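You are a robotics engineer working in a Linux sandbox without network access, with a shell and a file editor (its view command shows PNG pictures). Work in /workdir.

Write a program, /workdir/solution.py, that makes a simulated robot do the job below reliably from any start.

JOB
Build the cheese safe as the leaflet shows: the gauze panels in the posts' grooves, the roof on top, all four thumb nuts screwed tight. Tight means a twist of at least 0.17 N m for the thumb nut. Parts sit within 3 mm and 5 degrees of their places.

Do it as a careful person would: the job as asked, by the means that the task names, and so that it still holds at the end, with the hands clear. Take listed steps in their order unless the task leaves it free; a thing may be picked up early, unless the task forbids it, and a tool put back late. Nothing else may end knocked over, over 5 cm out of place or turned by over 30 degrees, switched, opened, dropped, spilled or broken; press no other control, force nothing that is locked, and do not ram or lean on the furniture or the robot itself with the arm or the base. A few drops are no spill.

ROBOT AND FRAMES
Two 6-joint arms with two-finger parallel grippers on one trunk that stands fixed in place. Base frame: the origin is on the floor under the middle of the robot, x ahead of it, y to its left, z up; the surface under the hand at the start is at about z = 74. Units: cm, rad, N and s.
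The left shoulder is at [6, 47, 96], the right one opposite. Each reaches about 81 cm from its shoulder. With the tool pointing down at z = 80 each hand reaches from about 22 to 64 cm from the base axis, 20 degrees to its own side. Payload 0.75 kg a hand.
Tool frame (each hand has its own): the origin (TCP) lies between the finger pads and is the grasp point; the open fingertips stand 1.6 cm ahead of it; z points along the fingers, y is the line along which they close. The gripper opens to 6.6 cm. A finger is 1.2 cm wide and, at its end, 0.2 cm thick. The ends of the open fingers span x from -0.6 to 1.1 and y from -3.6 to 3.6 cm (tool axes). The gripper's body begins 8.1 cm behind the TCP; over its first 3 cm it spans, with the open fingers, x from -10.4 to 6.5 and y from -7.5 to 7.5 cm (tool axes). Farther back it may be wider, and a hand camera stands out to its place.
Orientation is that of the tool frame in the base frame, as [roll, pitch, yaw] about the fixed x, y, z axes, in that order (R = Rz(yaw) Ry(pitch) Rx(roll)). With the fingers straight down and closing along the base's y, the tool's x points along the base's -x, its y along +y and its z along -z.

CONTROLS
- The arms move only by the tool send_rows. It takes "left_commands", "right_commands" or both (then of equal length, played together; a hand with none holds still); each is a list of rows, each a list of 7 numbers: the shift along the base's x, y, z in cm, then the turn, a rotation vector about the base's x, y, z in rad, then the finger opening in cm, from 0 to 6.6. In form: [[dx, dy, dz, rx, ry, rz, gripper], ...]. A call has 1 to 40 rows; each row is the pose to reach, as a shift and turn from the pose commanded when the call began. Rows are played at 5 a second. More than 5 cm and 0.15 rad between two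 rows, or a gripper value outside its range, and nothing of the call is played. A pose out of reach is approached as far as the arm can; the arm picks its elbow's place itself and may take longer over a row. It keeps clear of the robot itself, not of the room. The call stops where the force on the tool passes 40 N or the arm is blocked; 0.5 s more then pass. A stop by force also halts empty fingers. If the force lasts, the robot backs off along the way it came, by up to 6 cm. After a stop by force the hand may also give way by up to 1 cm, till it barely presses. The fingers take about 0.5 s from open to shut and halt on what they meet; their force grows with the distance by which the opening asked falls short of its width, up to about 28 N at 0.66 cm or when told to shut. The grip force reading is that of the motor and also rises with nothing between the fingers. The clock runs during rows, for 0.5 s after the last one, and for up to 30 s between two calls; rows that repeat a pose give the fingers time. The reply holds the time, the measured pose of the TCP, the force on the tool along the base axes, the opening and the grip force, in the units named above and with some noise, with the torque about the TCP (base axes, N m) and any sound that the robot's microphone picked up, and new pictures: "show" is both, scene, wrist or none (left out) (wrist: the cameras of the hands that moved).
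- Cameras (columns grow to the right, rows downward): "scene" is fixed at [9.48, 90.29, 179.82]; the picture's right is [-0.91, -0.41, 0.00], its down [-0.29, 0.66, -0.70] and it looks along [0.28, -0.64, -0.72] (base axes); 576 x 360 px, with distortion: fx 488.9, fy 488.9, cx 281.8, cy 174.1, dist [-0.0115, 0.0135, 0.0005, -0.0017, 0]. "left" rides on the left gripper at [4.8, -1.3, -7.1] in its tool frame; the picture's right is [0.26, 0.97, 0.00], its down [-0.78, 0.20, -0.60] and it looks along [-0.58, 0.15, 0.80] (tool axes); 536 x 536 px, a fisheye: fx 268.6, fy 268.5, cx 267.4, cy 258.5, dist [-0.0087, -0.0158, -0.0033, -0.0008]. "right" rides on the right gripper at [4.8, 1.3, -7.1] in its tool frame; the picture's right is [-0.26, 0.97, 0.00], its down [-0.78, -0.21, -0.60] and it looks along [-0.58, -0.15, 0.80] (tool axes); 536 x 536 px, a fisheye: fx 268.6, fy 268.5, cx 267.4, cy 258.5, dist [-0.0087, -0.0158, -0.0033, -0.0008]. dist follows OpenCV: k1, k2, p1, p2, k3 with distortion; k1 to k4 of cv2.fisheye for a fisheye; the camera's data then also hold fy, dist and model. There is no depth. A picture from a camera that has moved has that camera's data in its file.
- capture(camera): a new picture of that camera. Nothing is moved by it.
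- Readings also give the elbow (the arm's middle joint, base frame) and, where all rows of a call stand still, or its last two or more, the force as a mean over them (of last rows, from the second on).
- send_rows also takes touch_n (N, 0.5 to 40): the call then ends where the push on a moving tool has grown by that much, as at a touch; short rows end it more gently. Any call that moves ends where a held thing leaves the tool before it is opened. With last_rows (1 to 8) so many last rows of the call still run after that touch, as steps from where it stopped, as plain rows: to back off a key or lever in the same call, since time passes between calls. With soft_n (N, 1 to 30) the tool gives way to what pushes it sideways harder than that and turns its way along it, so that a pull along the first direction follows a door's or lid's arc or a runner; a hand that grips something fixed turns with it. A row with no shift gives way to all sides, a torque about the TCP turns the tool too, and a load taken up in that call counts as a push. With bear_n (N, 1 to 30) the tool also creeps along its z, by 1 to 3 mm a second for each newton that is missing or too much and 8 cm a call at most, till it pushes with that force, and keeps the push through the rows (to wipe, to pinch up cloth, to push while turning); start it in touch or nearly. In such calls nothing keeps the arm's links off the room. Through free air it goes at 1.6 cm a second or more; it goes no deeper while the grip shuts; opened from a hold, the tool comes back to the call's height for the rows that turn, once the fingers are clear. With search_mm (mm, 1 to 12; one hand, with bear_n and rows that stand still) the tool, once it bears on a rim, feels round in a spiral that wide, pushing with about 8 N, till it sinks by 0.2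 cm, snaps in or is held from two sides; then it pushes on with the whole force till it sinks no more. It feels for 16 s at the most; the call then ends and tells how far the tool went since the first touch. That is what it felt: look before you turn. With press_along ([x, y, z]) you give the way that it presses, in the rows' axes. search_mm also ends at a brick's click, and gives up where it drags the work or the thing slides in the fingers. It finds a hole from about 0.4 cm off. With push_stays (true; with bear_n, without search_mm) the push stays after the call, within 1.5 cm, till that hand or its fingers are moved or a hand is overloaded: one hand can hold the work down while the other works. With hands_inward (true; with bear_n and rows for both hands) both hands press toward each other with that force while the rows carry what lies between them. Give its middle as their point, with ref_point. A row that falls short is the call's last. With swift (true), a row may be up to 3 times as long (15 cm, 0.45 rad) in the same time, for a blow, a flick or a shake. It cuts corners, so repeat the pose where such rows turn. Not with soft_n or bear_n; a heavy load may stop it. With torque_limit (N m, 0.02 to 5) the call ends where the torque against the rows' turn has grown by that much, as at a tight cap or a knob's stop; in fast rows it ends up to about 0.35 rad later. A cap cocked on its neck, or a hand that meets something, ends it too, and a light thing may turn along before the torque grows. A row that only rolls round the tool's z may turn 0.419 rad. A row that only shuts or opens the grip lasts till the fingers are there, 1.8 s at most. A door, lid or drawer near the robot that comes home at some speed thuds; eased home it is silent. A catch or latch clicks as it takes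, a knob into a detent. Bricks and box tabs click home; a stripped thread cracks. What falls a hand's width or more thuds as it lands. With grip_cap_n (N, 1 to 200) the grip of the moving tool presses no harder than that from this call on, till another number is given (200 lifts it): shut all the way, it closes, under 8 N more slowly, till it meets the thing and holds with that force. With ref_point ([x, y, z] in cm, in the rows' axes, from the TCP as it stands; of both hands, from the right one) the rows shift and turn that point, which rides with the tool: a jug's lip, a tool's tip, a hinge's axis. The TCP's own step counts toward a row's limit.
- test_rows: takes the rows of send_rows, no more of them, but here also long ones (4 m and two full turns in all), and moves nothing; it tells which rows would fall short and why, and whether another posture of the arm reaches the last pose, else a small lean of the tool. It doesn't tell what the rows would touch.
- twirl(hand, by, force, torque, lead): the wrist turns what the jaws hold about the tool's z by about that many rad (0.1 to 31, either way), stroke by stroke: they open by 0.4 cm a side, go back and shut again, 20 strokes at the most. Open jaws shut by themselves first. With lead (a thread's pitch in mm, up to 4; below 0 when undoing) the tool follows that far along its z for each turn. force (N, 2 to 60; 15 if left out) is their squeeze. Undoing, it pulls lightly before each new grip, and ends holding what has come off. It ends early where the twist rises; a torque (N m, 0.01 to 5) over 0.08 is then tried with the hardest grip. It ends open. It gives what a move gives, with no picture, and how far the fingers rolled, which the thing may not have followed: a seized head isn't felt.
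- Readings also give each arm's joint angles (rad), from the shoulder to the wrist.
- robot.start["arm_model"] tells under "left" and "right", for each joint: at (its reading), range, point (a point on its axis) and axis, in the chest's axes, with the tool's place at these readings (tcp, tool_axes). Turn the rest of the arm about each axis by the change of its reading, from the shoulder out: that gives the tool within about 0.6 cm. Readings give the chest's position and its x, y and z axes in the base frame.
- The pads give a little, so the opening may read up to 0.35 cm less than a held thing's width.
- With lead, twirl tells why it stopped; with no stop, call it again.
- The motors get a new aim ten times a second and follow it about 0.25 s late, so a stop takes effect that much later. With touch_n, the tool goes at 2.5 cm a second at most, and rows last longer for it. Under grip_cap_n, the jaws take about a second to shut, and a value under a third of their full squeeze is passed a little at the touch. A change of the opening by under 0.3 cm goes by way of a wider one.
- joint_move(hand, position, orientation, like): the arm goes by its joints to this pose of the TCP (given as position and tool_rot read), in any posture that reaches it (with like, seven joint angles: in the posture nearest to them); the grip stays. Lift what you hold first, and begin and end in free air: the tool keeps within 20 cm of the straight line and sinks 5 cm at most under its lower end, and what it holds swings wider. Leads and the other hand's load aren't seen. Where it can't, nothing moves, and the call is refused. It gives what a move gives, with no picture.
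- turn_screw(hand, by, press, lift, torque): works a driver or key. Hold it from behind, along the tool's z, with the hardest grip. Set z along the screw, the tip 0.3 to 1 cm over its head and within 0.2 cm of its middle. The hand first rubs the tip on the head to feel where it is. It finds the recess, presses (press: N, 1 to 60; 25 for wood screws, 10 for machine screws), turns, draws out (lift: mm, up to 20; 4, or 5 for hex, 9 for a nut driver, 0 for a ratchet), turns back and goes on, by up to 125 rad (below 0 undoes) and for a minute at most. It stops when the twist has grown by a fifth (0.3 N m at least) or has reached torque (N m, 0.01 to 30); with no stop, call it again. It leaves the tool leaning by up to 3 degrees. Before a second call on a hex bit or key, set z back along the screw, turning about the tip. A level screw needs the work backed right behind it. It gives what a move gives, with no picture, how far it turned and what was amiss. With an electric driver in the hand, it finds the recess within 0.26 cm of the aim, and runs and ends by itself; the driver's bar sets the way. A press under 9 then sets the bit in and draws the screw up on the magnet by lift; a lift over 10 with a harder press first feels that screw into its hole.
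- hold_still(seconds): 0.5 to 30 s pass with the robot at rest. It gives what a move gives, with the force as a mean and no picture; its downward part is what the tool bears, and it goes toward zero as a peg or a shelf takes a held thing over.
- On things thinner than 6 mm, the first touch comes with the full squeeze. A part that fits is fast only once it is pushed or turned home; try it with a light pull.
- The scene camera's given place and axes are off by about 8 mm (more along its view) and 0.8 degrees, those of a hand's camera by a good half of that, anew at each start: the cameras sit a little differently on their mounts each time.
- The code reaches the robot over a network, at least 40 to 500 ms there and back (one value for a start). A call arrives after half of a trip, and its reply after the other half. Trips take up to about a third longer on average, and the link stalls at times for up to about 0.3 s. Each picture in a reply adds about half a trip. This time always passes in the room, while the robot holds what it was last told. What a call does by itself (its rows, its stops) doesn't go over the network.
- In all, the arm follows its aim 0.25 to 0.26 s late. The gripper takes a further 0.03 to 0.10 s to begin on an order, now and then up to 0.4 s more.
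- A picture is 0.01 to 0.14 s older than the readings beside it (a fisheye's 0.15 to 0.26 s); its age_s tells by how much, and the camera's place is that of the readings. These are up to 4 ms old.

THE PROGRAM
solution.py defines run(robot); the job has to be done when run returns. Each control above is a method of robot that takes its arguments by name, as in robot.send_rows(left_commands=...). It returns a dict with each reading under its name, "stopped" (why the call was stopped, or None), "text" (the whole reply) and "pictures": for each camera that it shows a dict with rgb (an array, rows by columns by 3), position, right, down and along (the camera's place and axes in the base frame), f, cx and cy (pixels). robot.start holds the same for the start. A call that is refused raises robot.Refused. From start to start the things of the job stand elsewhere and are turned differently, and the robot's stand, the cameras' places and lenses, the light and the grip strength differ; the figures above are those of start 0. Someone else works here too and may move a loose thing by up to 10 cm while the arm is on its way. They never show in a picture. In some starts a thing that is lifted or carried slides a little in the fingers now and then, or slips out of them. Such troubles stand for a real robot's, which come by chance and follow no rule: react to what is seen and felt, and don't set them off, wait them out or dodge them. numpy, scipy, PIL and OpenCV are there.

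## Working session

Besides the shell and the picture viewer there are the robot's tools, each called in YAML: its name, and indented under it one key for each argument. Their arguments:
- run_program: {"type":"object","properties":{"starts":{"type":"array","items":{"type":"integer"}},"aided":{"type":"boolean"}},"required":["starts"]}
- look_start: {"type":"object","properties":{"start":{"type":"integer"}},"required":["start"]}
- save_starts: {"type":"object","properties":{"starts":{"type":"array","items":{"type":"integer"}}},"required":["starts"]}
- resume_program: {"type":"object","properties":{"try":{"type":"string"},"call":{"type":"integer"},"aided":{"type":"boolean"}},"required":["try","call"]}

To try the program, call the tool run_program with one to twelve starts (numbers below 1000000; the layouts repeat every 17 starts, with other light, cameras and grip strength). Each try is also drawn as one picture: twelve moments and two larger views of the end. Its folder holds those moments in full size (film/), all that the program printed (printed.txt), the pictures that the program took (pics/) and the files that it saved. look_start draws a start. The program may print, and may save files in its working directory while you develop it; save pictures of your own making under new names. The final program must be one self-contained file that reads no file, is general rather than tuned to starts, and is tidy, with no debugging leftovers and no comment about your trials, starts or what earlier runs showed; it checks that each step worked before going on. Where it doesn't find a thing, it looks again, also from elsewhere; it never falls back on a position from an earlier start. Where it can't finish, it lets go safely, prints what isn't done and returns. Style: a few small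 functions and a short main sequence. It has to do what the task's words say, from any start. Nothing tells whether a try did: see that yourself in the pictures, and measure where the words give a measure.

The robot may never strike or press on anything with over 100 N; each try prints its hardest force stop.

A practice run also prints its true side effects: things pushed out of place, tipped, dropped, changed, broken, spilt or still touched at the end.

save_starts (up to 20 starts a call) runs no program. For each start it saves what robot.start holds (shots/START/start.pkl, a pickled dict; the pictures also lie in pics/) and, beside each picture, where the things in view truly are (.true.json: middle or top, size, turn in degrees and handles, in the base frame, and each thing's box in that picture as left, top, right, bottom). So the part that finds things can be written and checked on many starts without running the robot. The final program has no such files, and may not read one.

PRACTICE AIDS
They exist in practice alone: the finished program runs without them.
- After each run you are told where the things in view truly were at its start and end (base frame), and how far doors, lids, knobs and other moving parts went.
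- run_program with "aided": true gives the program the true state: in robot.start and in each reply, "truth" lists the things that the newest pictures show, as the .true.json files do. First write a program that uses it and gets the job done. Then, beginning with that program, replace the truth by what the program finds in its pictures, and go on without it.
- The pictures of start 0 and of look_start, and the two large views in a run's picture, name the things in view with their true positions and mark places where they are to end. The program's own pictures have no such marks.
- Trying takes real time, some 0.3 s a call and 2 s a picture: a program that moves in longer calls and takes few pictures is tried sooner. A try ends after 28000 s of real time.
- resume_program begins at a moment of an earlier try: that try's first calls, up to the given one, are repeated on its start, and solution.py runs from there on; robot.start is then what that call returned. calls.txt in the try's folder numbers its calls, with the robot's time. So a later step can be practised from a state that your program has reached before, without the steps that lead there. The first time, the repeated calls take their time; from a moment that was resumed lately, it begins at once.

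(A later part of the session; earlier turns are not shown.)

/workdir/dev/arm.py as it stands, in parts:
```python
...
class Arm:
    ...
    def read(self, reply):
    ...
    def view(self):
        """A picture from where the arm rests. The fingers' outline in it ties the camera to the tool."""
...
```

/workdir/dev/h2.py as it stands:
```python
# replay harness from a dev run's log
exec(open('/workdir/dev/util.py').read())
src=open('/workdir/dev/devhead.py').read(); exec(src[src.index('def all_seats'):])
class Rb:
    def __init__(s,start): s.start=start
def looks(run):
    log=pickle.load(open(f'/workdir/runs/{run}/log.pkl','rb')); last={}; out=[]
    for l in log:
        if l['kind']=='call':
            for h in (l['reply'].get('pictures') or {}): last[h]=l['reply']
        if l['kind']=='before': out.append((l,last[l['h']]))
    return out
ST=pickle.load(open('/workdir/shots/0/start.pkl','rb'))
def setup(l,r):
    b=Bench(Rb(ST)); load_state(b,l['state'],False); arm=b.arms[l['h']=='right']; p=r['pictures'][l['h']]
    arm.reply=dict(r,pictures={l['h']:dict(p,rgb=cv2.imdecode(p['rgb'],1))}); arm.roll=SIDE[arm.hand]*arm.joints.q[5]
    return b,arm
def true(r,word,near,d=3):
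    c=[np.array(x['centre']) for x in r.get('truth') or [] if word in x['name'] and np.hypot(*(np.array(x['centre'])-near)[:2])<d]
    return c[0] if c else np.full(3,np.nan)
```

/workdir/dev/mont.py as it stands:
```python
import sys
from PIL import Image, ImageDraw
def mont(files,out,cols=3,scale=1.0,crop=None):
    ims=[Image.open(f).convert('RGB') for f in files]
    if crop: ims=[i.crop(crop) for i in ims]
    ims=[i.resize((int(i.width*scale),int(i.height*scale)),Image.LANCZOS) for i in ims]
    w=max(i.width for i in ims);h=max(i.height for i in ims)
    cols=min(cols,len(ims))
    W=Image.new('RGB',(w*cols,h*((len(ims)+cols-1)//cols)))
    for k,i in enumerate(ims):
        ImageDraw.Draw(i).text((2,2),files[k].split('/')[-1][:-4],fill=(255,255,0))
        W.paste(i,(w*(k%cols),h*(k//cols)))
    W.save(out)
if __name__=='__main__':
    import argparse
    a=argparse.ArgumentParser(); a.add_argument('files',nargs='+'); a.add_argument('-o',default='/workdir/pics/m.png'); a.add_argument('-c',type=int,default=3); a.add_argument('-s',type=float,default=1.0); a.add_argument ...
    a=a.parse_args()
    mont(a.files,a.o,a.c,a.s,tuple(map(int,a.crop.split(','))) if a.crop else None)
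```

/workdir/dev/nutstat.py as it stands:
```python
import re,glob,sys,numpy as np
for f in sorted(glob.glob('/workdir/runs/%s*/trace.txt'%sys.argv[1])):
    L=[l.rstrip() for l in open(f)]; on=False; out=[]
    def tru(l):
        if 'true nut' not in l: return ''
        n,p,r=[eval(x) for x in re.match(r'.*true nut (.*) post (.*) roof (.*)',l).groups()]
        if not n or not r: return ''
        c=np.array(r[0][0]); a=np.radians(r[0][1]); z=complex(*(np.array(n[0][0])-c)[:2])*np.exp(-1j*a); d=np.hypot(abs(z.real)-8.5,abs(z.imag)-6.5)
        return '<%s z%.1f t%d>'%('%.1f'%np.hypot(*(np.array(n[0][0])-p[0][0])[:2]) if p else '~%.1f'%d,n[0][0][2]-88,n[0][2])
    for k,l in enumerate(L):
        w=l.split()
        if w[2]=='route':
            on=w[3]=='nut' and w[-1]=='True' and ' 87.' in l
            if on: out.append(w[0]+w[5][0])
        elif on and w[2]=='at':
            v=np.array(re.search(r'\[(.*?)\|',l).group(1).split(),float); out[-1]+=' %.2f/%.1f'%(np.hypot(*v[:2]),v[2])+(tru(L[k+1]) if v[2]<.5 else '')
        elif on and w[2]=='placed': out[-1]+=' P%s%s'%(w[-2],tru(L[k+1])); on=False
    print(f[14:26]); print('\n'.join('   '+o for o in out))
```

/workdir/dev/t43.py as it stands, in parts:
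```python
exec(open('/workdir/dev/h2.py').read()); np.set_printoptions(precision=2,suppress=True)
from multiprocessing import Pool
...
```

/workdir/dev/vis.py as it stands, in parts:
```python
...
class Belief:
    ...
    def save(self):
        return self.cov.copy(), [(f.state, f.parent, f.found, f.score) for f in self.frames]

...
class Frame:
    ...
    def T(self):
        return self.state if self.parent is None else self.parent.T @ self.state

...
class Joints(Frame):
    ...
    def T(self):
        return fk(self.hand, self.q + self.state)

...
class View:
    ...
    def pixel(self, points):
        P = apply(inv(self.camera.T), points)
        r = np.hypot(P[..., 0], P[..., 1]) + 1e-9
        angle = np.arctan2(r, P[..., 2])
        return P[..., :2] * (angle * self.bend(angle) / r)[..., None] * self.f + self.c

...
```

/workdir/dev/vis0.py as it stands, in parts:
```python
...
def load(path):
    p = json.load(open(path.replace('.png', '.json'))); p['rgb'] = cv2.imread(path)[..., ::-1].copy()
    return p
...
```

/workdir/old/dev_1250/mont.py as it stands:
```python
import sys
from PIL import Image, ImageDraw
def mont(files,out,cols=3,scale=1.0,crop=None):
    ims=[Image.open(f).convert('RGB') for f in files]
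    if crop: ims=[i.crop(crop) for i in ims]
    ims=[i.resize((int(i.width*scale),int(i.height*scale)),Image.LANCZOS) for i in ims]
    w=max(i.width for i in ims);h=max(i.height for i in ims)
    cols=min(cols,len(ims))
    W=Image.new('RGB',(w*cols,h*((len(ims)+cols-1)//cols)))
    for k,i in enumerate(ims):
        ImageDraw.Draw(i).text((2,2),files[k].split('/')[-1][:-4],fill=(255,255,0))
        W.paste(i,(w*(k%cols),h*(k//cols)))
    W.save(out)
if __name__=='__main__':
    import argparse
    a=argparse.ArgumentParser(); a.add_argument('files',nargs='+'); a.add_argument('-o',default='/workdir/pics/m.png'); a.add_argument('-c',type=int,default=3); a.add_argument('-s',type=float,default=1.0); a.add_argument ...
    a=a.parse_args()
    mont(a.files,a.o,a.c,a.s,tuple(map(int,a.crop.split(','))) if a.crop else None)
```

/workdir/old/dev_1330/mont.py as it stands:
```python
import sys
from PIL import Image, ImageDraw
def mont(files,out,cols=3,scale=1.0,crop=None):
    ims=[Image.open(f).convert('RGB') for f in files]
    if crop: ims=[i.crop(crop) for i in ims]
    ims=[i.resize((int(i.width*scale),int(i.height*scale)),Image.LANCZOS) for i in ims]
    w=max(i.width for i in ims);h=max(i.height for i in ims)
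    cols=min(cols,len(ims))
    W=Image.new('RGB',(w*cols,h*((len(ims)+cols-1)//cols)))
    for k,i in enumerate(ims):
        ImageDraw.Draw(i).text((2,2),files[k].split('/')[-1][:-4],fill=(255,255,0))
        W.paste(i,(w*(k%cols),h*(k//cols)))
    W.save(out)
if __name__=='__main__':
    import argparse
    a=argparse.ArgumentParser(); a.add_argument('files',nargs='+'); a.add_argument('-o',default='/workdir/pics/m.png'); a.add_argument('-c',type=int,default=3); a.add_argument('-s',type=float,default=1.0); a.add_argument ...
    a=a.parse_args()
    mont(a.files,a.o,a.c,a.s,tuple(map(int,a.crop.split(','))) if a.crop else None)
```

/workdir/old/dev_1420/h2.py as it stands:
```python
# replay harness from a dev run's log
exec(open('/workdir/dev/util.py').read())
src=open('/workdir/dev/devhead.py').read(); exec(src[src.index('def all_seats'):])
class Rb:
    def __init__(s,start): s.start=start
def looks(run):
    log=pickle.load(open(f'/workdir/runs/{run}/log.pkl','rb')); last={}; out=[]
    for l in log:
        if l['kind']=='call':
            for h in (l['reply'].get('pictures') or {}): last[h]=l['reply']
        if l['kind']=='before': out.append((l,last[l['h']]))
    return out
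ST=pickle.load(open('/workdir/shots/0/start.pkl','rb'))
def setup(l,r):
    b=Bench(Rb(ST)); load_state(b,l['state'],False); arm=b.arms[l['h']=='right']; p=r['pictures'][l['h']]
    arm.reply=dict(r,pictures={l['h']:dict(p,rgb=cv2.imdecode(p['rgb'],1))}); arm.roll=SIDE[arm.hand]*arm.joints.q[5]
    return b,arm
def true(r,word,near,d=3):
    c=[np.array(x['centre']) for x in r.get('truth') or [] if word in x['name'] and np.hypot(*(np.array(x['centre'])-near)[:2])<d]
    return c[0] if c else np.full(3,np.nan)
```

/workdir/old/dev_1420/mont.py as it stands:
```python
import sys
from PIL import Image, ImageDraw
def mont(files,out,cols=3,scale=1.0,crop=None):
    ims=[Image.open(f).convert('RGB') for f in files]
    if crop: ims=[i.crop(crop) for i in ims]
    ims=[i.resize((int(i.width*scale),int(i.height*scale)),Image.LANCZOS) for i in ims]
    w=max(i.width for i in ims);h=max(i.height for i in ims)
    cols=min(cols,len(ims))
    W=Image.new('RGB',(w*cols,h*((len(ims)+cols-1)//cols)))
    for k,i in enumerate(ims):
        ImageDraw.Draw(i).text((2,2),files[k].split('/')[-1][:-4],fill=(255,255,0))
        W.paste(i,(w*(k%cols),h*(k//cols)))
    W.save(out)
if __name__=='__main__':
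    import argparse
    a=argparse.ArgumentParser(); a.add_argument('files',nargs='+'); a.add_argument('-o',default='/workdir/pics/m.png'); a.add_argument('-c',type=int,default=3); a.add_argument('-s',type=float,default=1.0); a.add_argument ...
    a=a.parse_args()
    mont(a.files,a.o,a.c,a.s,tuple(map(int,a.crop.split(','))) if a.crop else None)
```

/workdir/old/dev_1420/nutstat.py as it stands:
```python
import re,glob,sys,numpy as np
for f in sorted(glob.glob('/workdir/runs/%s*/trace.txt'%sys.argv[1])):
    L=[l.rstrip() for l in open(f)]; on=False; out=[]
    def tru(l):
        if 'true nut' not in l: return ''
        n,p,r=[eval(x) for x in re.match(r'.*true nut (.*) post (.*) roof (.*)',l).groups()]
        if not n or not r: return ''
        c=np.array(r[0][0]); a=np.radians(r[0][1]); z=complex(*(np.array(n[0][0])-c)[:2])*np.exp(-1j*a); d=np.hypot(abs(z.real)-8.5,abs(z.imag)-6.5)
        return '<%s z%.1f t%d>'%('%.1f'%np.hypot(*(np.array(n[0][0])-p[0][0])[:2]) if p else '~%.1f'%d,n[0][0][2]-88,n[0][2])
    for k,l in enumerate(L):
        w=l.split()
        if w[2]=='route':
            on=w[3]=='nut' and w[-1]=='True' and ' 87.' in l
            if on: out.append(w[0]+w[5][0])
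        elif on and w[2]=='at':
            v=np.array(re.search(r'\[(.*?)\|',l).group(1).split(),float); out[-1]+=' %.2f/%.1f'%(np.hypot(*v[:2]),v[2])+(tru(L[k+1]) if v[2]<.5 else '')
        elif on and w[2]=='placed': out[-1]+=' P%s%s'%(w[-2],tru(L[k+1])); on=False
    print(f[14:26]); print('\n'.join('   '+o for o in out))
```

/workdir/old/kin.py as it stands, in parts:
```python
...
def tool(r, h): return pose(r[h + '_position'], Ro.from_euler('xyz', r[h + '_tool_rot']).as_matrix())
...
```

```bash
cd /workdir; awk '/route nut/{f=1} f' runs/037_start122/trace.txt | grep "at nut\|route nut\|true nut\|STOP\|TWIST" | awk '/c2[0-9][0-9]|c3/' | sed 's/in hand.*lean//; s/roof .*//' | cut -c1-130 | sed -n 6,75p; python3 dev/nutstat.py 037 | tail -30 | cut -c1-200
```

```text
c207 t777    true nut [([38.6, -4.6, 88.7], 2.0, 180)] post [([38.6, -4.4, 81.0], 72.0, 0)] 
c209 t791 at nut [0.05 0.02 -0.63|-6 -3 -3] -0.62  1 0.59 2.39 [-1.7, -2.0, 5.7]
c209 t791    true nut [([38.6, -4.5, 87.4], 2.0, 179)] post [([38.6, -4.4, 81.0], 72.0, 0)] 
c210 t795 at nut [0.12 -0.01 0.65|-1 4 -1] 0.65  1 0.67 2.39 [16.6, 21.5, -0.6]
c210 t795    true nut [([38.6, -4.5, 88.7], 2.0, 180)] post [([38.6, -4.4, 81.0], 72.0, 0)] 
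c212 t809 at nut [0.03 0.04 -0.65|4 3 0] -0.65  1 0.60 2.39 [0.0, 1.4, 7.7]
c212 t809    true nut [([38.6, -4.5, 87.4], 2.0, 180)] post [([38.6, -4.4, 81.0], 72.0, 0)] 
c213 t813 at nut [0.27 -0.07 0.72|1 -6 -0] 0.73  1 0.69 2.39 [7.6, 10.9, -3.6]
c213 t813    true nut [([38.5, -4.7, 88.7], 2.0, 179)] post [([38.6, -4.4, 81.0], 72.0, 0)] 
c215 t827 at nut [0.04 0.05 -0.63|5 8 -1] -0.62  1 0.62 2.39 [4.2, 7.3, 9.4]
c215 t827    true nut [([38.6, -4.5, 87.4], 2.0, 180)] post [([38.6, -4.4, 81.0], 72.0, 0)] 
c216 t831 at nut [0.08 -0.08 0.75|3 6 2] 0.75  1 0.69 2.39 [-4.1, -6.3, 0.9]
c216 t831    true nut [([38.5, -4.5, 88.7], 2.0, 180)] post [([38.6, -4.4, 81.1], 72.0, 0)] 
c218 t845 at nut [-0.18 -0.19 -0.04|6 12 -4] -0.02  1 0.71 2.44 [10.0, 14.1, 16.9]
c218 t845    true nut [([38.6, -4.1, 88.0], 2.0, 180)] post [([38.7, -4.3, 81.1], 73.0, 1)] 
c221 t852    true nut [([38.7, -3.8, 87.8], -157.0, 157)] post [([38.6, -4.4, 81.1], 72.0, 0)] 
c221 t852 route nut 37.85 left lean 15.00 [28.84  3.79 86.82] False
c227 t876 at nut [0.23 0.09 1.49|-4 -5 -3] 1.50  16 0.74 2.29 [2.9, -3.5, 6.5]
c227 t876    true nut [([28.6, 3.8, 89.0], 148.0, 178)] post [] 
c228 t880 at nut [0.01 -0.04 -0.11|2 -10 -8] -0.10  15 0.70 2.29 [2.1, -2.9, 6.4]
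c228 t880    true nut [([28.5, 4.0, 87.4], 148.0, 179)] post [] 
c230 t884    true nut [([28.5, 4.0, 87.4], 149.0, 180)] post [] 
c230 t884 route nut 13.81 right lean 0.00 [38.64 -4.63 87.43] True
c236 t903 at nut [0.13 0.04 3.37|4 10 1] 3.39  1 0.70 2.26 [3.3, 6.0, 5.2]
c236 t903    true nut [([38.6, -4.6, 91.5], 115.0, 180)] post [([38.6, -4.4, 81.0], 72.0, 0)] 
c238 t919 at nut [0.03 -0.08 -0.14|3 10 -3] -0.13  1 0.62 2.26 [3.6, 4.0, 12.6]
c238 t919    true nut [([38.6, -4.4, 88.0], 114.0, 180)] post [([38.7, -4.3, 81.1], 73.0, 1)] 
c241 t926    true nut [([38.6, -4.4, 87.4], -42.0, 180)] post [([38.6, -4.4, 81.0], 73.0, 0)] 
c249 t959 TWIST [] 16.79
c251 t963    true nut [([38.6, -4.4, 87.4], -92.0, 180)] post [([38.6, -4.4, 81.0], 72.0, 0)] 
c251 t963 route nut 33.86 left lean 40.00 [31.01 10.55 86.82] False
c260 t1005 route nut 24.27 right lean 15.00 [28.81  3.94 86.81] False
c265 t1021 at nut [-0.25 0.13 1.67|1 -1 -5] 1.67  15 0.77 2.41 [1.2, 3.6, 5.8]
c265 t1021    true nut [([28.7, 4.1, 89.2], -15.0, 0)] post [] 
c266 t1025 at nut [0.01 -0.01 -0.12|2 7 6] -0.11  15 0.80 2.41 [2.1, 4.6, 5.7]
c266 t1025    true nut [([28.5, 3.8, 87.4], -14.0, 0)] post [] 
c268 t1030    true nut [([28.5, 3.8, 87.4], -14.0, 0)] post [] 
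c268 t1030 route nut 7.73 left lean 0.00 [43.94 11.41 87.44] True
c274 t1049   STOP stopped in row 11 (left hand): the held thing left the tool; the commanded pose is now the measured one
c278 t1056 route nut 7.76 left lean 0.00 [44.01 11.52 87.44] True
c283 t1069 at nut [-0.01 -0.05 3.51|2 5 3] 3.52  1 0.74 2.36 [3.8, -3.1, 5.7]
c283 t1069    true nut [([43.6, 11.8, 91.6], -173.0, 180)] post [([43.7, 11.8, 81.0], 163.0, 0)] 
c285 t1084 at nut [0.04 -0.12 -0.13|15 -7 8] -0.11  0 0.72 2.35 [11.9, -8.8, 15.2]
c285 t1084    true nut [([43.6, 11.7, 88.0], -171.0, 179)] post [([43.8, 11.8, 81.1], 163.0, 1)] 
c288 t1091    true nut [([43.9, 11.4, 87.8], 45.0, 155)] post [([43.7, 11.8, 81.0], 163.0, 0)] 
c288 t1091 route nut 34.46 left lean 30.00 [30.87 10.56 86.82] False
c293 t1109 at nut [0.21 0.10 1.55|-45 15 3] 1.61  32 0.60 2.37 [2.1, -1.9, 6.5]
c293 t1109    true nut [([30.5, 10.5, 89.0], 44.0, 178)] post [] 
c294 t1114 at nut [0.14 -0.08 0.03|-9 0 -4] 0.05  33 0.55 2.37 [-0.7, 0.0, 7.6]
c294 t1114    true nut [([30.4, 10.7, 87.4], 44.0, 179)] post [] 
c296 t1120    true nut [([30.4, 10.7, 87.4], 44.0, 180)] post [] 
c296 t1120 route nut 7.70 left lean 0.00 [43.81 11.6  87.44] True
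c301 t1133 at nut [-0.01 -0.18 3.40|1 4 -7] 3.40  0 0.65 2.41 [0.4, -1.7, 5.2]
c301 t1133    true nut [([43.3, 11.9, 91.5], 44.0, 180)] post [([43.7, 11.8, 81.0], 163.0, 0)] 
c303 t1148 at nut [0.08 -0.20 -0.11|8 -2 16] -0.10  0 0.59 2.41 [10.7, -9.1, 15.7]
c303 t1148    true nut [([43.5, 11.7, 88.0], 45.0, 179)] post [([43.8, 11.7, 81.1], 163.0, 2)] 
c306 t1155    true nut [([44.0, 11.0, 87.8], -115.0, 159)] post [([43.7, 11.8, 81.0], 162.0, 0)] 
c306 t1155 route nut 32.73 left lean 15.00 [41.4   7.17 86.84] False
c311 t1174 at nut [0.00 0.14 1.49|-9 7 -0] 1.50  15 0.83 2.28 [3.7, -3.0, 4.9]
c311 t1174    true nut [([41.2, 7.4, 89.0], -116.0, 179)] post [] 
c312 t1177 at nut [0.17 -0.05 -0.09|-5 0 1] -0.08  16 0.83 2.28 [3.8, -3.5, 9.2]
c312 t1177    true nut [([41.0, 7.3, 87.4], -115.0, 179)] post [] 
c314 t1181    true nut [([41.0, 7.2, 87.4], -115.0, 180)] post [] 
c314 t1181 route nut 7.65 left lean 0.00 [43.94 11.55 87.44] True
c319 t1193 at nut [-0.13 -0.07 3.36|2 7 -6] 3.37  0 0.74 2.23 [3.8, -4.0, 6.5]
c319 t1193    true nut [([43.6, 12.0, 91.5], -116.0, 180)] post [([43.7, 11.8, 81.0], 162.0, 0)] 
c321 t1208 at nut [0.12 -0.02 -0.13|4 0 5] -0.12  1 0.71 2.23 [10.3, -8.9, 15.1]
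c321 t1208    true nut [([43.6, 11.6, 88.0], -115.0, 179)] post [([43.8, 11.7, 81.1], 163.0, 1)] 
c324 t1215    true nut [([44.1, 11.0, 87.8], 87.0, 158)] post [([43.7, 11.8, 81.0], 163.0, 0)] 
c324 t1215 route nut 34.63 left lean 30.00 [30.89 10.54 86.83] False
   c149r 0.24/3.6 0.03/-0.1<0.0 z-0.1 t0> P0.72<0.0 z-0.1 t0>
   c177l 0.21/3.4 0.23/-0.1<0.0 z-0.1 t0> P0.51<0.0 z-0.1 t0>
   c207l
   c210l 0.12/3.4 0.14/-0.1<0.1 z-0.1 t1> P0.69<0.0 z-0.1 t0>
037_start132
   c129r 0.35/3.5 0.14/-0.3<0.3 z0.0 t2> P0.64<1.0 z-0.2 t19>
   c149r 0.21/3.4 0.13/-0.2<0.1 z-0.1 t0> P0.77<0.0 z-0.1 t0>
   c177l 0.27/3.5 0.24/-0.1<0.1 z-0.1 t0> P0.56<0.0 z-0.1 t0>
   c198r 0.11/3.4 0.10/-0.3<0.0 z-0.1 t0> P0.80<0.0 z-0.1 t0>
   c227l 0.10/3.4 0.19/-0.2<0.0 z-0.1 t0> P0.62<0.1 z-0.1 t0>
037_start133
   c138r 0.20/3.5 0.15/-0.1<0.0 z-0.1 t0> P0.80<0.0 z-0.1 t0>
   c158r 0.13/3.3 0.13/-0.1<0.2 z0.0 t2> P0.65<0.1 z-0.1 t0>
   c187l 0.22/3.7 0.21/0.0<0.1 z-0.1 t1> P0.67<0.0 z-0.1 t0>
   c216l 0.19/3.8 0.35/-0.1<0.3 z0.0 t1> P0.68<1.0 z-0.2 t20>
   c235l 0.15/3.6 0.17/-0.1<0.1 z-0.1 t1> P0.72<0.0 z-0.1 t0>
037_start134
   c191r 0.23/3.6 0.17/-0.2<0.1 z-0.1 t0> P0.67<0.0 z-0.1 t0>
   c220l 0.17/3.5 0.07/-0.2<0.0 z-0.1 t0> P0.69<0.0 z-0.1 t0>
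   c241r 0.28/3.5 0.21/-0.1<0.1 z-0.1 t1> P0.68<0.0 z-0.1 t0>
   c270l 0.10/3.5 0.09/-0.1<0.2 z0.0 t2> P0.73<0.0 z-0.1 t0>
037_start135
   c141l
   c160l 0.18/3.5 0.14/-0.2<0.0 z-0.1 t0> P0.55<0.0 z-0.1 t0>
   c190l 0.18/3.5 0.22/-0.2<0.0 z-0.1 t0> P0.68<0.0 z-0.1 t0>
037_start136
   c169l 0.11/3.3 0.13/-0.2<0.2 z0.0 t1> P0.67<0.0 z-0.1 t0>
   c199l 0.09/3.5 0.01/3.7 0.14/-0.3<0.1 z-0.1 t0> P0.61<0.0 z-0.1 t0>
   c231l 0.20/3.4 0.12/-0.2<0.0 z-0.1 t0> P0.70<0.0 z-0.1 t0>
   c261l 0.10/3.5 0.23/-0.2<0.0 z-0.1 t1> P0.68<0.0 z-0.1 t0>
```

```bash
cd /workdir; for d in runs/0[23]*/; do if [ -f $d/trace.txt ]; then n=$(grep -c "held thing left" $d/trace.txt); u=$(grep "true nut" $d/trace.txt | sed 's/post.*//' | grep -c ", 1[5-8][0-9])"); s=$(grep -c SLIPPED $d/trace.txt); [ "$n$u$s" != "000" ] && echo "$d left=$n slipped=$s upside=$u $(grep -c 'is tight' $d/printed.txt)"; fi; done; ls runs/037_start122 | head -5; sed -n 1,60p dev/devhead.py
```

```text
runs/020_start60/ left=4 slipped=0 upside=0 0
runs/021_start60/ left=2 slipped=0 upside=0 0
runs/022_start60/ left=1 slipped=0 upside=0 0
runs/023_start69/ left=4 slipped=0 upside=0 0
runs/025_start69/ left=4 slipped=0 upside=0 0
runs/028_start74/ left=1 slipped=1 upside=0 0
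runs/031_start70/ left=1 slipped=1 upside=0 0
runs/031_start71/ left=1 slipped=1 upside=0 0
runs/032_start70/ left=1 slipped=1 upside=0 0
runs/032_start71/ left=1 slipped=2 upside=0 0
runs/032_start79/ left=1 slipped=1 upside=0 0
runs/035_start113/ left=0 slipped=1 upside=0 0
runs/035_start114/ left=1 slipped=1 upside=0 4
runs/036_start113/ left=2 slipped=1 upside=0 0
runs/036_start73/ left=0 slipped=1 upside=0 4
runs/037_start122/ left=2 slipped=2 upside=49 0
runs/037_start130/ left=2 slipped=1 upside=0 4
runs/037_start135/ left=1 slipped=1 upside=0 0
calls.txt
film
film.png
log.pkl
pics


import pickle, time, os
LOG = []
RESUME = None
np.set_printoptions(precision=2, suppress=True, linewidth=200)
D = np.radians
def fmt(a):
    if isinstance(a, (float, np.floating)): return '%.2f' % a
    if isinstance(a, np.ndarray) and a.shape == (6,): return '[%.2f %.2f %.2f|%.0f %.0f %.0f]' % (*a[:3], *(1e3 * a[3:]))
    return str(a)
def say(*a):
    with open('trace.txt', 'a') as f: print('c%d t%.0f' % (Spy.calls, Spy.clock), *map(fmt, a), file=f)
def note(kind, *a):
    if kind == 'move':
        arm, T, way, lead, usual = a
        LOG.append(dict(kind=kind, h=arm.hand, q=arm.joints.q, goal=arm.angles(T), way=way, lead=lead, usual=usual, force=arm.reply[arm.hand + '_contact_force']))
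    if kind == 'view':
        view, arm, used, shown = a
        im = cv2.resize(view.rgb.astype(np.uint8), None, fx=1.5, fy=1.5, interpolation=cv2.INTER_CUBIC)
        for uv, good, _ in view.drawn.values():
            for p, g in zip(uv, good): cv2.circle(im, np.int32(((p + .5) * 1.5 - .5) * 16), 12, (0, 255, 0) if g else (255, 0, 0), -1, cv2.LINE_AA, 4)
        cv2.imwrite('v%03d.jpg' % Spy.calls, im[..., ::-1], [1, 88])
        say('  view', arm.hand[0], 'fing %.2f' % np.mean([f.score for f in arm.fingers]), ' '.join(
            ('' if r in shown else 'LOST') + '(' + ' '.join('%s:%.2f/%d' % (b.name, b.score, b.count) for b in r.family() if b.count) + ')' for r in used))
    if kind == 'say': say(*a)
    if kind == 'nut': report(*a)
    if kind == 'truth' and a[1].name == 'nut' and a[0].reply.get('truth'): say('   true nut', tr(a[0], 'nut', a[1].T[:3, 3], 4), 'post', tr(a[0], 'post', a[1].T[:3, 3], 4), 'roof', tr(a[0], 'roof'))
    if kind == 'after': AFTER(*a)
    if kind == 'search': say('  search', a[0].name, a[1], np.round(a[2], 2))
    if kind == 'state': pickle.dump(dump_state(a[0]), open('state%03d.pkl' % Spy.calls, 'wb')); say('STATE', Spy.calls)
    if kind == 'before':
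        LOG.append(dict(kind=kind, call=Spy.calls, state=dump_state(a[0]), h=a[1].hand))
    if kind == 'resume' and RESUME:
        load_state(a[0], pickle.load(open(RESUME, 'rb'))); return True
AFTER = lambda *a: None
def tr(arm, word, near=None, r=3):
    return [(x['centre'], x['yaw'], x['tilt']) for x in arm.reply.get('truth') or [] if word in x['name'] and (near is None or np.hypot(*(np.array(x['centre']) - near)[:2]) < r)]
def report(tag, arm, nut):
    r = arm.reply; seat = nut.seat if nut.parent is not arm.tool else nut; n = tr(arm, 'nut', seat.T[:3, 3], 3); ro = tr(arm, 'roof')
    say(tag, 'tz %.2f' % r[arm.hand + '_wrist_torque'][2], 'roll %.3f' % arm.roll, 'lead6 %.0f' % (1e3 * (ik(arm.hand, arm.aim) - arm.joints.q)[5]),
        'gap', arm.gap, 'gf', r[arm.hand + '_grip_force'], 'tool', arm.tool.T[:3, 3] - seat.T[:3, 3], r[arm.hand + '_contact_force'], 'nut', n and ro and (n[0][0], n[0][1] - ro[0][1]), 'roof', ro)
class Spy:
    calls = 0; clock = 0
    def __init__(s, robot): s.robot = robot; s.start = robot.start; s.Refused = robot.Refused; s.t0 = time.time()
    def __getattr__(s, name):
        def call(**kw):
            t = time.time(); r = getattr(s.robot, name)(**kw); Spy.calls += 1; Spy.clock = r['clock']
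            LOG.append(dict(kind='call', name=name, kw=kw, reply=r, real=time.time() - t))
            if r.get('stopped'): say('  STOP', r['stopped'])
            if any(w in r['text'] for w in ('sound', 'heard', 'thud', 'crack', 'click')): say('  SOUND', extra(r))
            return r
        return call
def run(robot):
    robot = Spy(robot)
    try: main(robot)
    finally:
        print('calls', Spy.calls, 'clock', round(Spy.clock), 'real', round(time.time() - robot.t0), 'in calls', round(sum(l.get('real', 0) for l in LOG)))
        for l in LOG:
            for p in ((l.get('reply') or {}).get('pictures') or {}).values(): p['rgb'] = cv2.imencode('.jpg', np.ascontiguousarray(p['rgb'][..., :3]), [1, 95])[1]
```

```bash
cd /workdir; awk '/route nut/{f=1} f' runs/037_start135/trace.txt | grep -v "stroke\|regrip" | sed -n 14,32p | cut -c1-260; cat > dev/t44.py <<'EOF'
exec(open('/workdir/dev/h2.py').read()); np.set_printoptions(precision=1,suppress=True)
L=looks('037_start135'); last=None
for l,r in L:
    b,arm=setup(l,r); s=' '.join(str(np.round(n.T[:3,3])) if n.found else '-' for n in b.nuts)
    if s!=last and (l['call']<12 or 128<l['call']<155 or l['call']>205): print(l['call'],s)
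    last=s
ims=[]
L=looks('037_start122')
for l,r in L:
    if l['call'] in (159,168,175,176,180,268,269,296,297,283,301,265):
        b,arm=setup(l,r); v=arm.view(); n=min(b.nuts,key=lambda n:np.linalg.norm((n.T-arm.tool.T)[:3,3])); u=v.pixel(n.T[:3,3]+(0,0,.8)).astype(int)
        im=cv2.resize(v.rgb[u[1]-50:u[1]+50,u[0]-50:u[0]+50].astype(np.uint8),None,fx=3.5,fy=3.5,interpolation=cv2.INTER_CUBIC)
        t=[x['tilt'] for x in r['truth'] if 'nut' in x['name'] and np.linalg.norm(np.array(x['centre'])-n.T[:3,3])<3]
        cv2.putText(im,'%d %s'%(l['call'],t),(5,20),0,.6,(255,255,255),2); ims.append(im)
save(ims,4)
EOF
python3 dev/t44.py
```

```text
c143 t502   view l fing 0.96 (base:0.80/122 post:0.56/9 post:0.50/12 roof:0.92/167 nut:0.81/88) (post holder:0.98/47) (panel holder:0.96/28)
c145 t506 pick nut left [0.08 -0.05 0.06|-0 -3 -2] 2.24
c147 t511   STOP stopped in row 11 (left hand): the held thing left the tool; the commanded pose is now the measured one
c147 t511 SLIPPED
c150 t516   view l fing 0.95 (post:0.60/10 post:0.50/10 post:0.70/10 roof:0.95/136) (post holder:0.97/66) LOST()
c151 t518   view l fing 0.92 (post:0.40/10 post:0.70/10 post:0.90/10 roof:0.95/139) (post holder:0.97/66) LOST()
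c151 t518   view l fing 0.92 (post:0.40/10 post:0.70/10 post:0.90/10 roof:0.95/139) () (roof:0.95/139) (post holder:0.97/66) () () (nut:0.73/37) ()
c151 t518 route nut 34.51 right lean 40.00 [28.72 11.41 86.81] False
c153 t528   view r fing 1.00 (nut:0.84/68)
c155 t532 pick nut right [-0.08 0.09 0.19|1 6 -4] 2.40
c157 t540   view r fing 0.85 (post:0.38/26 post:0.62/6 roof:0.39/119) LOST() LOST() (nut:0.73/96)
c157 t540 at nut [-0.38 0.10 1.40|-4 4 -0] 1.41 in hand [-0.49 -0.2   1.86] lean 39 0.73 2.40 [1.8, 4.3, 4.8]
c157 t540    true nut [([28.7, 11.4, 88.9], -6.0, 0)] post [] roof [([34.4, 14.3, 87.7], -94.0, 0)]
c158 t543   view r fing 0.82 (post:0.46/26 post:0.89/7 roof:0.61/118) LOST() LOST() (nut:0.78/76)
c158 t543 at nut [-0.12 0.15 -0.05|5 9 -1] -0.04 in hand [-0.48 -0.2   1.87] lean 39 0.78 2.40 [2.0, 2.2, 7.4]
c158 t543    true nut [([28.7, 11.1, 87.4], -6.0, 1)] post [] roof [([34.4, 14.3, 87.7], -94.0, 0)]
c160 t548   view r fing 0.96 (post:0.64/13 post:0.60/10 post:0.50/10 roof:0.56/153 nut:0.85/76) (post holder:0.96/23) (panel holder:1.00/17)
c160 t548 placed [0.09 0.12 -0.00|-0 0 2618] 0.85 76
c160 t548    true nut [([28.8, 11.1, 87.4], -6.0, 0)] post [] roof [([34.4, 14.3, 87.7], -94.0, 0)]
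2 - - - -
3 [61. -6. 74.] - - -
4 [60. -7. 74.] - - -
6 [61. -7. 74.] [ 61. -16.  74.] [44. -8. 74.] -
7 [60. -8. 74.] [ 60. -16.  74.] [43. -9. 74.] [ 60. -19.  74.]
8 [60. -8. 74.] [ 60. -16.  74.] [43. -9. 74.] [ 60. -18.  74.]
138 [60. -8. 74.] [ 60. -16.  74.] [29. 12. 89.] [ 60. -18.  74.]
139 [60. -8. 74.] [ 60. -16.  74.] [29. 11. 87.] [ 60. -18.  74.]
150 [60. -8. 74.] [ 60. -16.  74.] - [ 60. -18.  74.]
153 [60. -8. 74.] [ 60. -16.  74.] [ 71. -28.  74.] [ 60. -18.  74.]
211 [27.  7. 87.] [ 60. -16.  74.] [40.  6. 87.] [ 60. -18.  74.]
```

View /workdir/pics/m.png

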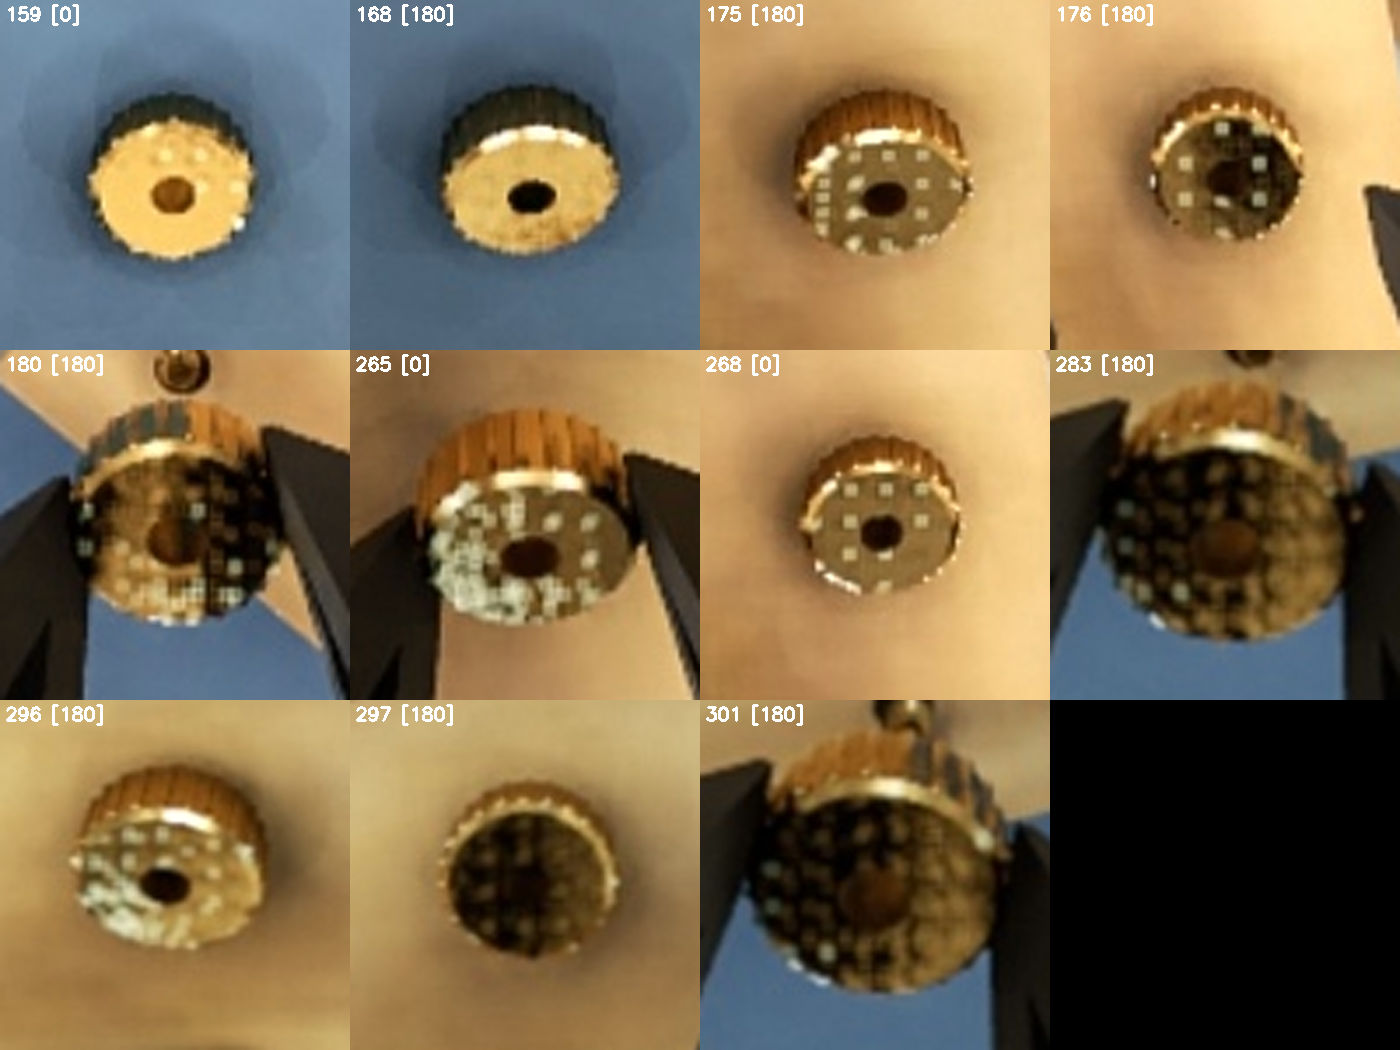

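```bash
cd /workdir; cp -r dev old/dev_1630
cat > dev/t45.py <<'EOF'
exec(open('/workdir/dev/h2.py').read()); np.set_printoptions(precision=1,suppress=True)
L=looks('037_start135'); ims=[]
for k,(l,r) in enumerate(L[:7]):
    b,arm=setup(l,r); print(l['call'],[np.round(n.T[:2,3],1) for n in b.nuts if n.found],[x['centre'][:2] for x in r['truth'] if 'nut' in x['name']])
EOF
python3 dev/t45.py; python3 dev/mont.py runs/037_start135/v004.jpg runs/037_start135/v005.jpg runs/037_start135/v006.jpg runs/037_start135/v007.jpg -c 2 -s 0.8; grep -h "true nut" runs/037_start135/trace.txt | tail -1 | cut -c1-100; python3 - <<'EOF'
import pickle,glob
for d in sorted(glob.glob('/workdir/runs/03[2567]*/log.pkl')):
    log=[l for l in pickle.load(open(d,'rb')) if l['kind']=='call']
    for k,l in enumerate(log):
        if 'held thing left' in (l['reply'].get('stopped') or ''):
            h='left' if 'left_commands' in l['kw'] else 'right'
            seen={tuple(x['centre']):x['tilt'] for m in log[k:k+8] for x in m['reply'].get('truth') or [] if 'nut' in x['name']}
            print(d.split('/')[-2],k+1,l['reply'][h+'_position'],log[k-1]['reply'][h+'_finger_gap'],seen)
EOF
```

```text
2 [] [[43.2, -8.8], [59.7, -8.1], [70.7, -28.2], [59.7, -18.7]]
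3 [array([61.1, -6.4])] [[43.2, -8.8], [59.7, -8.1], [70.7, -28.2], [59.7, -18.7]]
4 [array([60.5, -7.1])] [[43.2, -8.8], [59.7, -8.1], [70.7, -28.2], [59.7, -18.7]]
6 [array([60.7, -7.1]), array([ 60.7, -15.6]), array([44.3, -8.1])] [[43.2, -8.8], [59.7, -8.1], [70.7, -28.2], [59.7, -18.7]]
7 [array([59.8, -8. ]), array([ 59.6, -16.5]), array([43.3, -8.7]), array([ 59.9, -18.6])] [[43.2, -8.8], [59.7, -8.1], [70.7, -28.2], [59.7, -18.7]]
8 [array([59.9, -8. ]), array([ 59.6, -16.4]), array([43.4, -8.7]), array([ 59.9, -18.5])] [[43.2, -8.8], [59.7, -8.1], [70.7, -28.2], [59.7, -18.7]]
10 [array([60. , -7.9]), array([ 59.7, -16.3]), array([43.5, -8.6]), array([ 60. , -18.4])] [[43.2, -8.8], [59.7, -8.1], [70.7, -28.2], [59.7, -18.7]]
c211 t737    true nut [([27.3, 6.3, 87.7], 108.0, 0)] post [([27.3, 6.3, 81.1], -7.0, 0)] roof [([34
032_start70 43 [21.71, 1.65, 89.47] 2.07 {(52.7, -17.5, 74.6): 0, (20.4, 2.8, 88.0): 7, (38.6, -38.8, 74.6): 0, (47.3, -39.4, 74.6): 0, (20.9, 3.4, 88.1): 7, (21.8, 2.1, 87.9): 0}
035_start114 178 [54.25, -18.47, 94.22] 2.39 {(57.0, -20.6, 74.6): 0, (38.4, -3.9, 87.7): 0, (25.8, -0.4, 87.7): 0, (72.4, -25.0, 74.6): 0, (56.9, -20.6, 75.3): 1, (28.0, 4.2, 88.9): 1}
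036_start113 94 [36.96, 4.76, 98.13] 0.5 {(40.7, -2.9, 74.6): 0, (56.9, -23.7, 74.6): 0, (44.8, -25.4, 74.6): 0, (50.5, -11.8, 74.6): 0}
037_start122 163 [56.65, -19.26, 94.78] 2.35 {(62.8, -41.6, 74.6): 0, (49.0, -43.8, 74.6): 0, (61.2, -32.5, 74.6): 0, (64.0, -22.5, 74.6): 180, (64.0, -22.4, 74.6): 180}
037_start122 274 [43.73, 12.14, 93.22] 2.36 {(62.8, -41.6, 74.6): 0, (49.0, -43.8, 74.6): 0, (40.6, 9.1, 87.4): 180, (38.6, -4.4, 87.4): 180, (40.7, 9.1, 87.4): 180}
037_start130 17 [26.32, -7.99, 92.9] 2.24 {(40.7, -3.0, 74.6): 0, (56.8, -23.7, 74.6): 0, (23.4, -6.6, 74.6): 0, (50.5, -11.8, 74.6): 0}
037_start135 147 [40.11, 5.59, 92.98] 2.24 {(34.5, 8.1, 87.4): 0, (59.7, -8.1, 74.6): 0, (70.7, -28.2, 74.6): 0, (59.7, -18.7, 74.6): 0}Traceback (most recent call last):
  File "/workdir/dev/mont.py", line 18, in <module>
    mont(a.files,a.o,a.c,a.s,tuple(map(int,a.crop.split(','))) if a.crop else None)
    ~~~~^^^^^^^^^^^^^^^^^^^^^^^^^^^^^^^^^^^^^^^^^^^^^^^^^^^^^^^^^^^^^^^^^^^^^^^^^^^
  File "/workdir/dev/mont.py", line 4, in mont
    ims=[Image.open(f).convert('RGB') for f in files]
         ~~~~~~~~~~^^^
    fp = builtins.open(filename, "rb")
FileNotFoundError: [Errno 2] No such file or directory: 'runs/037_start135/v005.jpg'
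```

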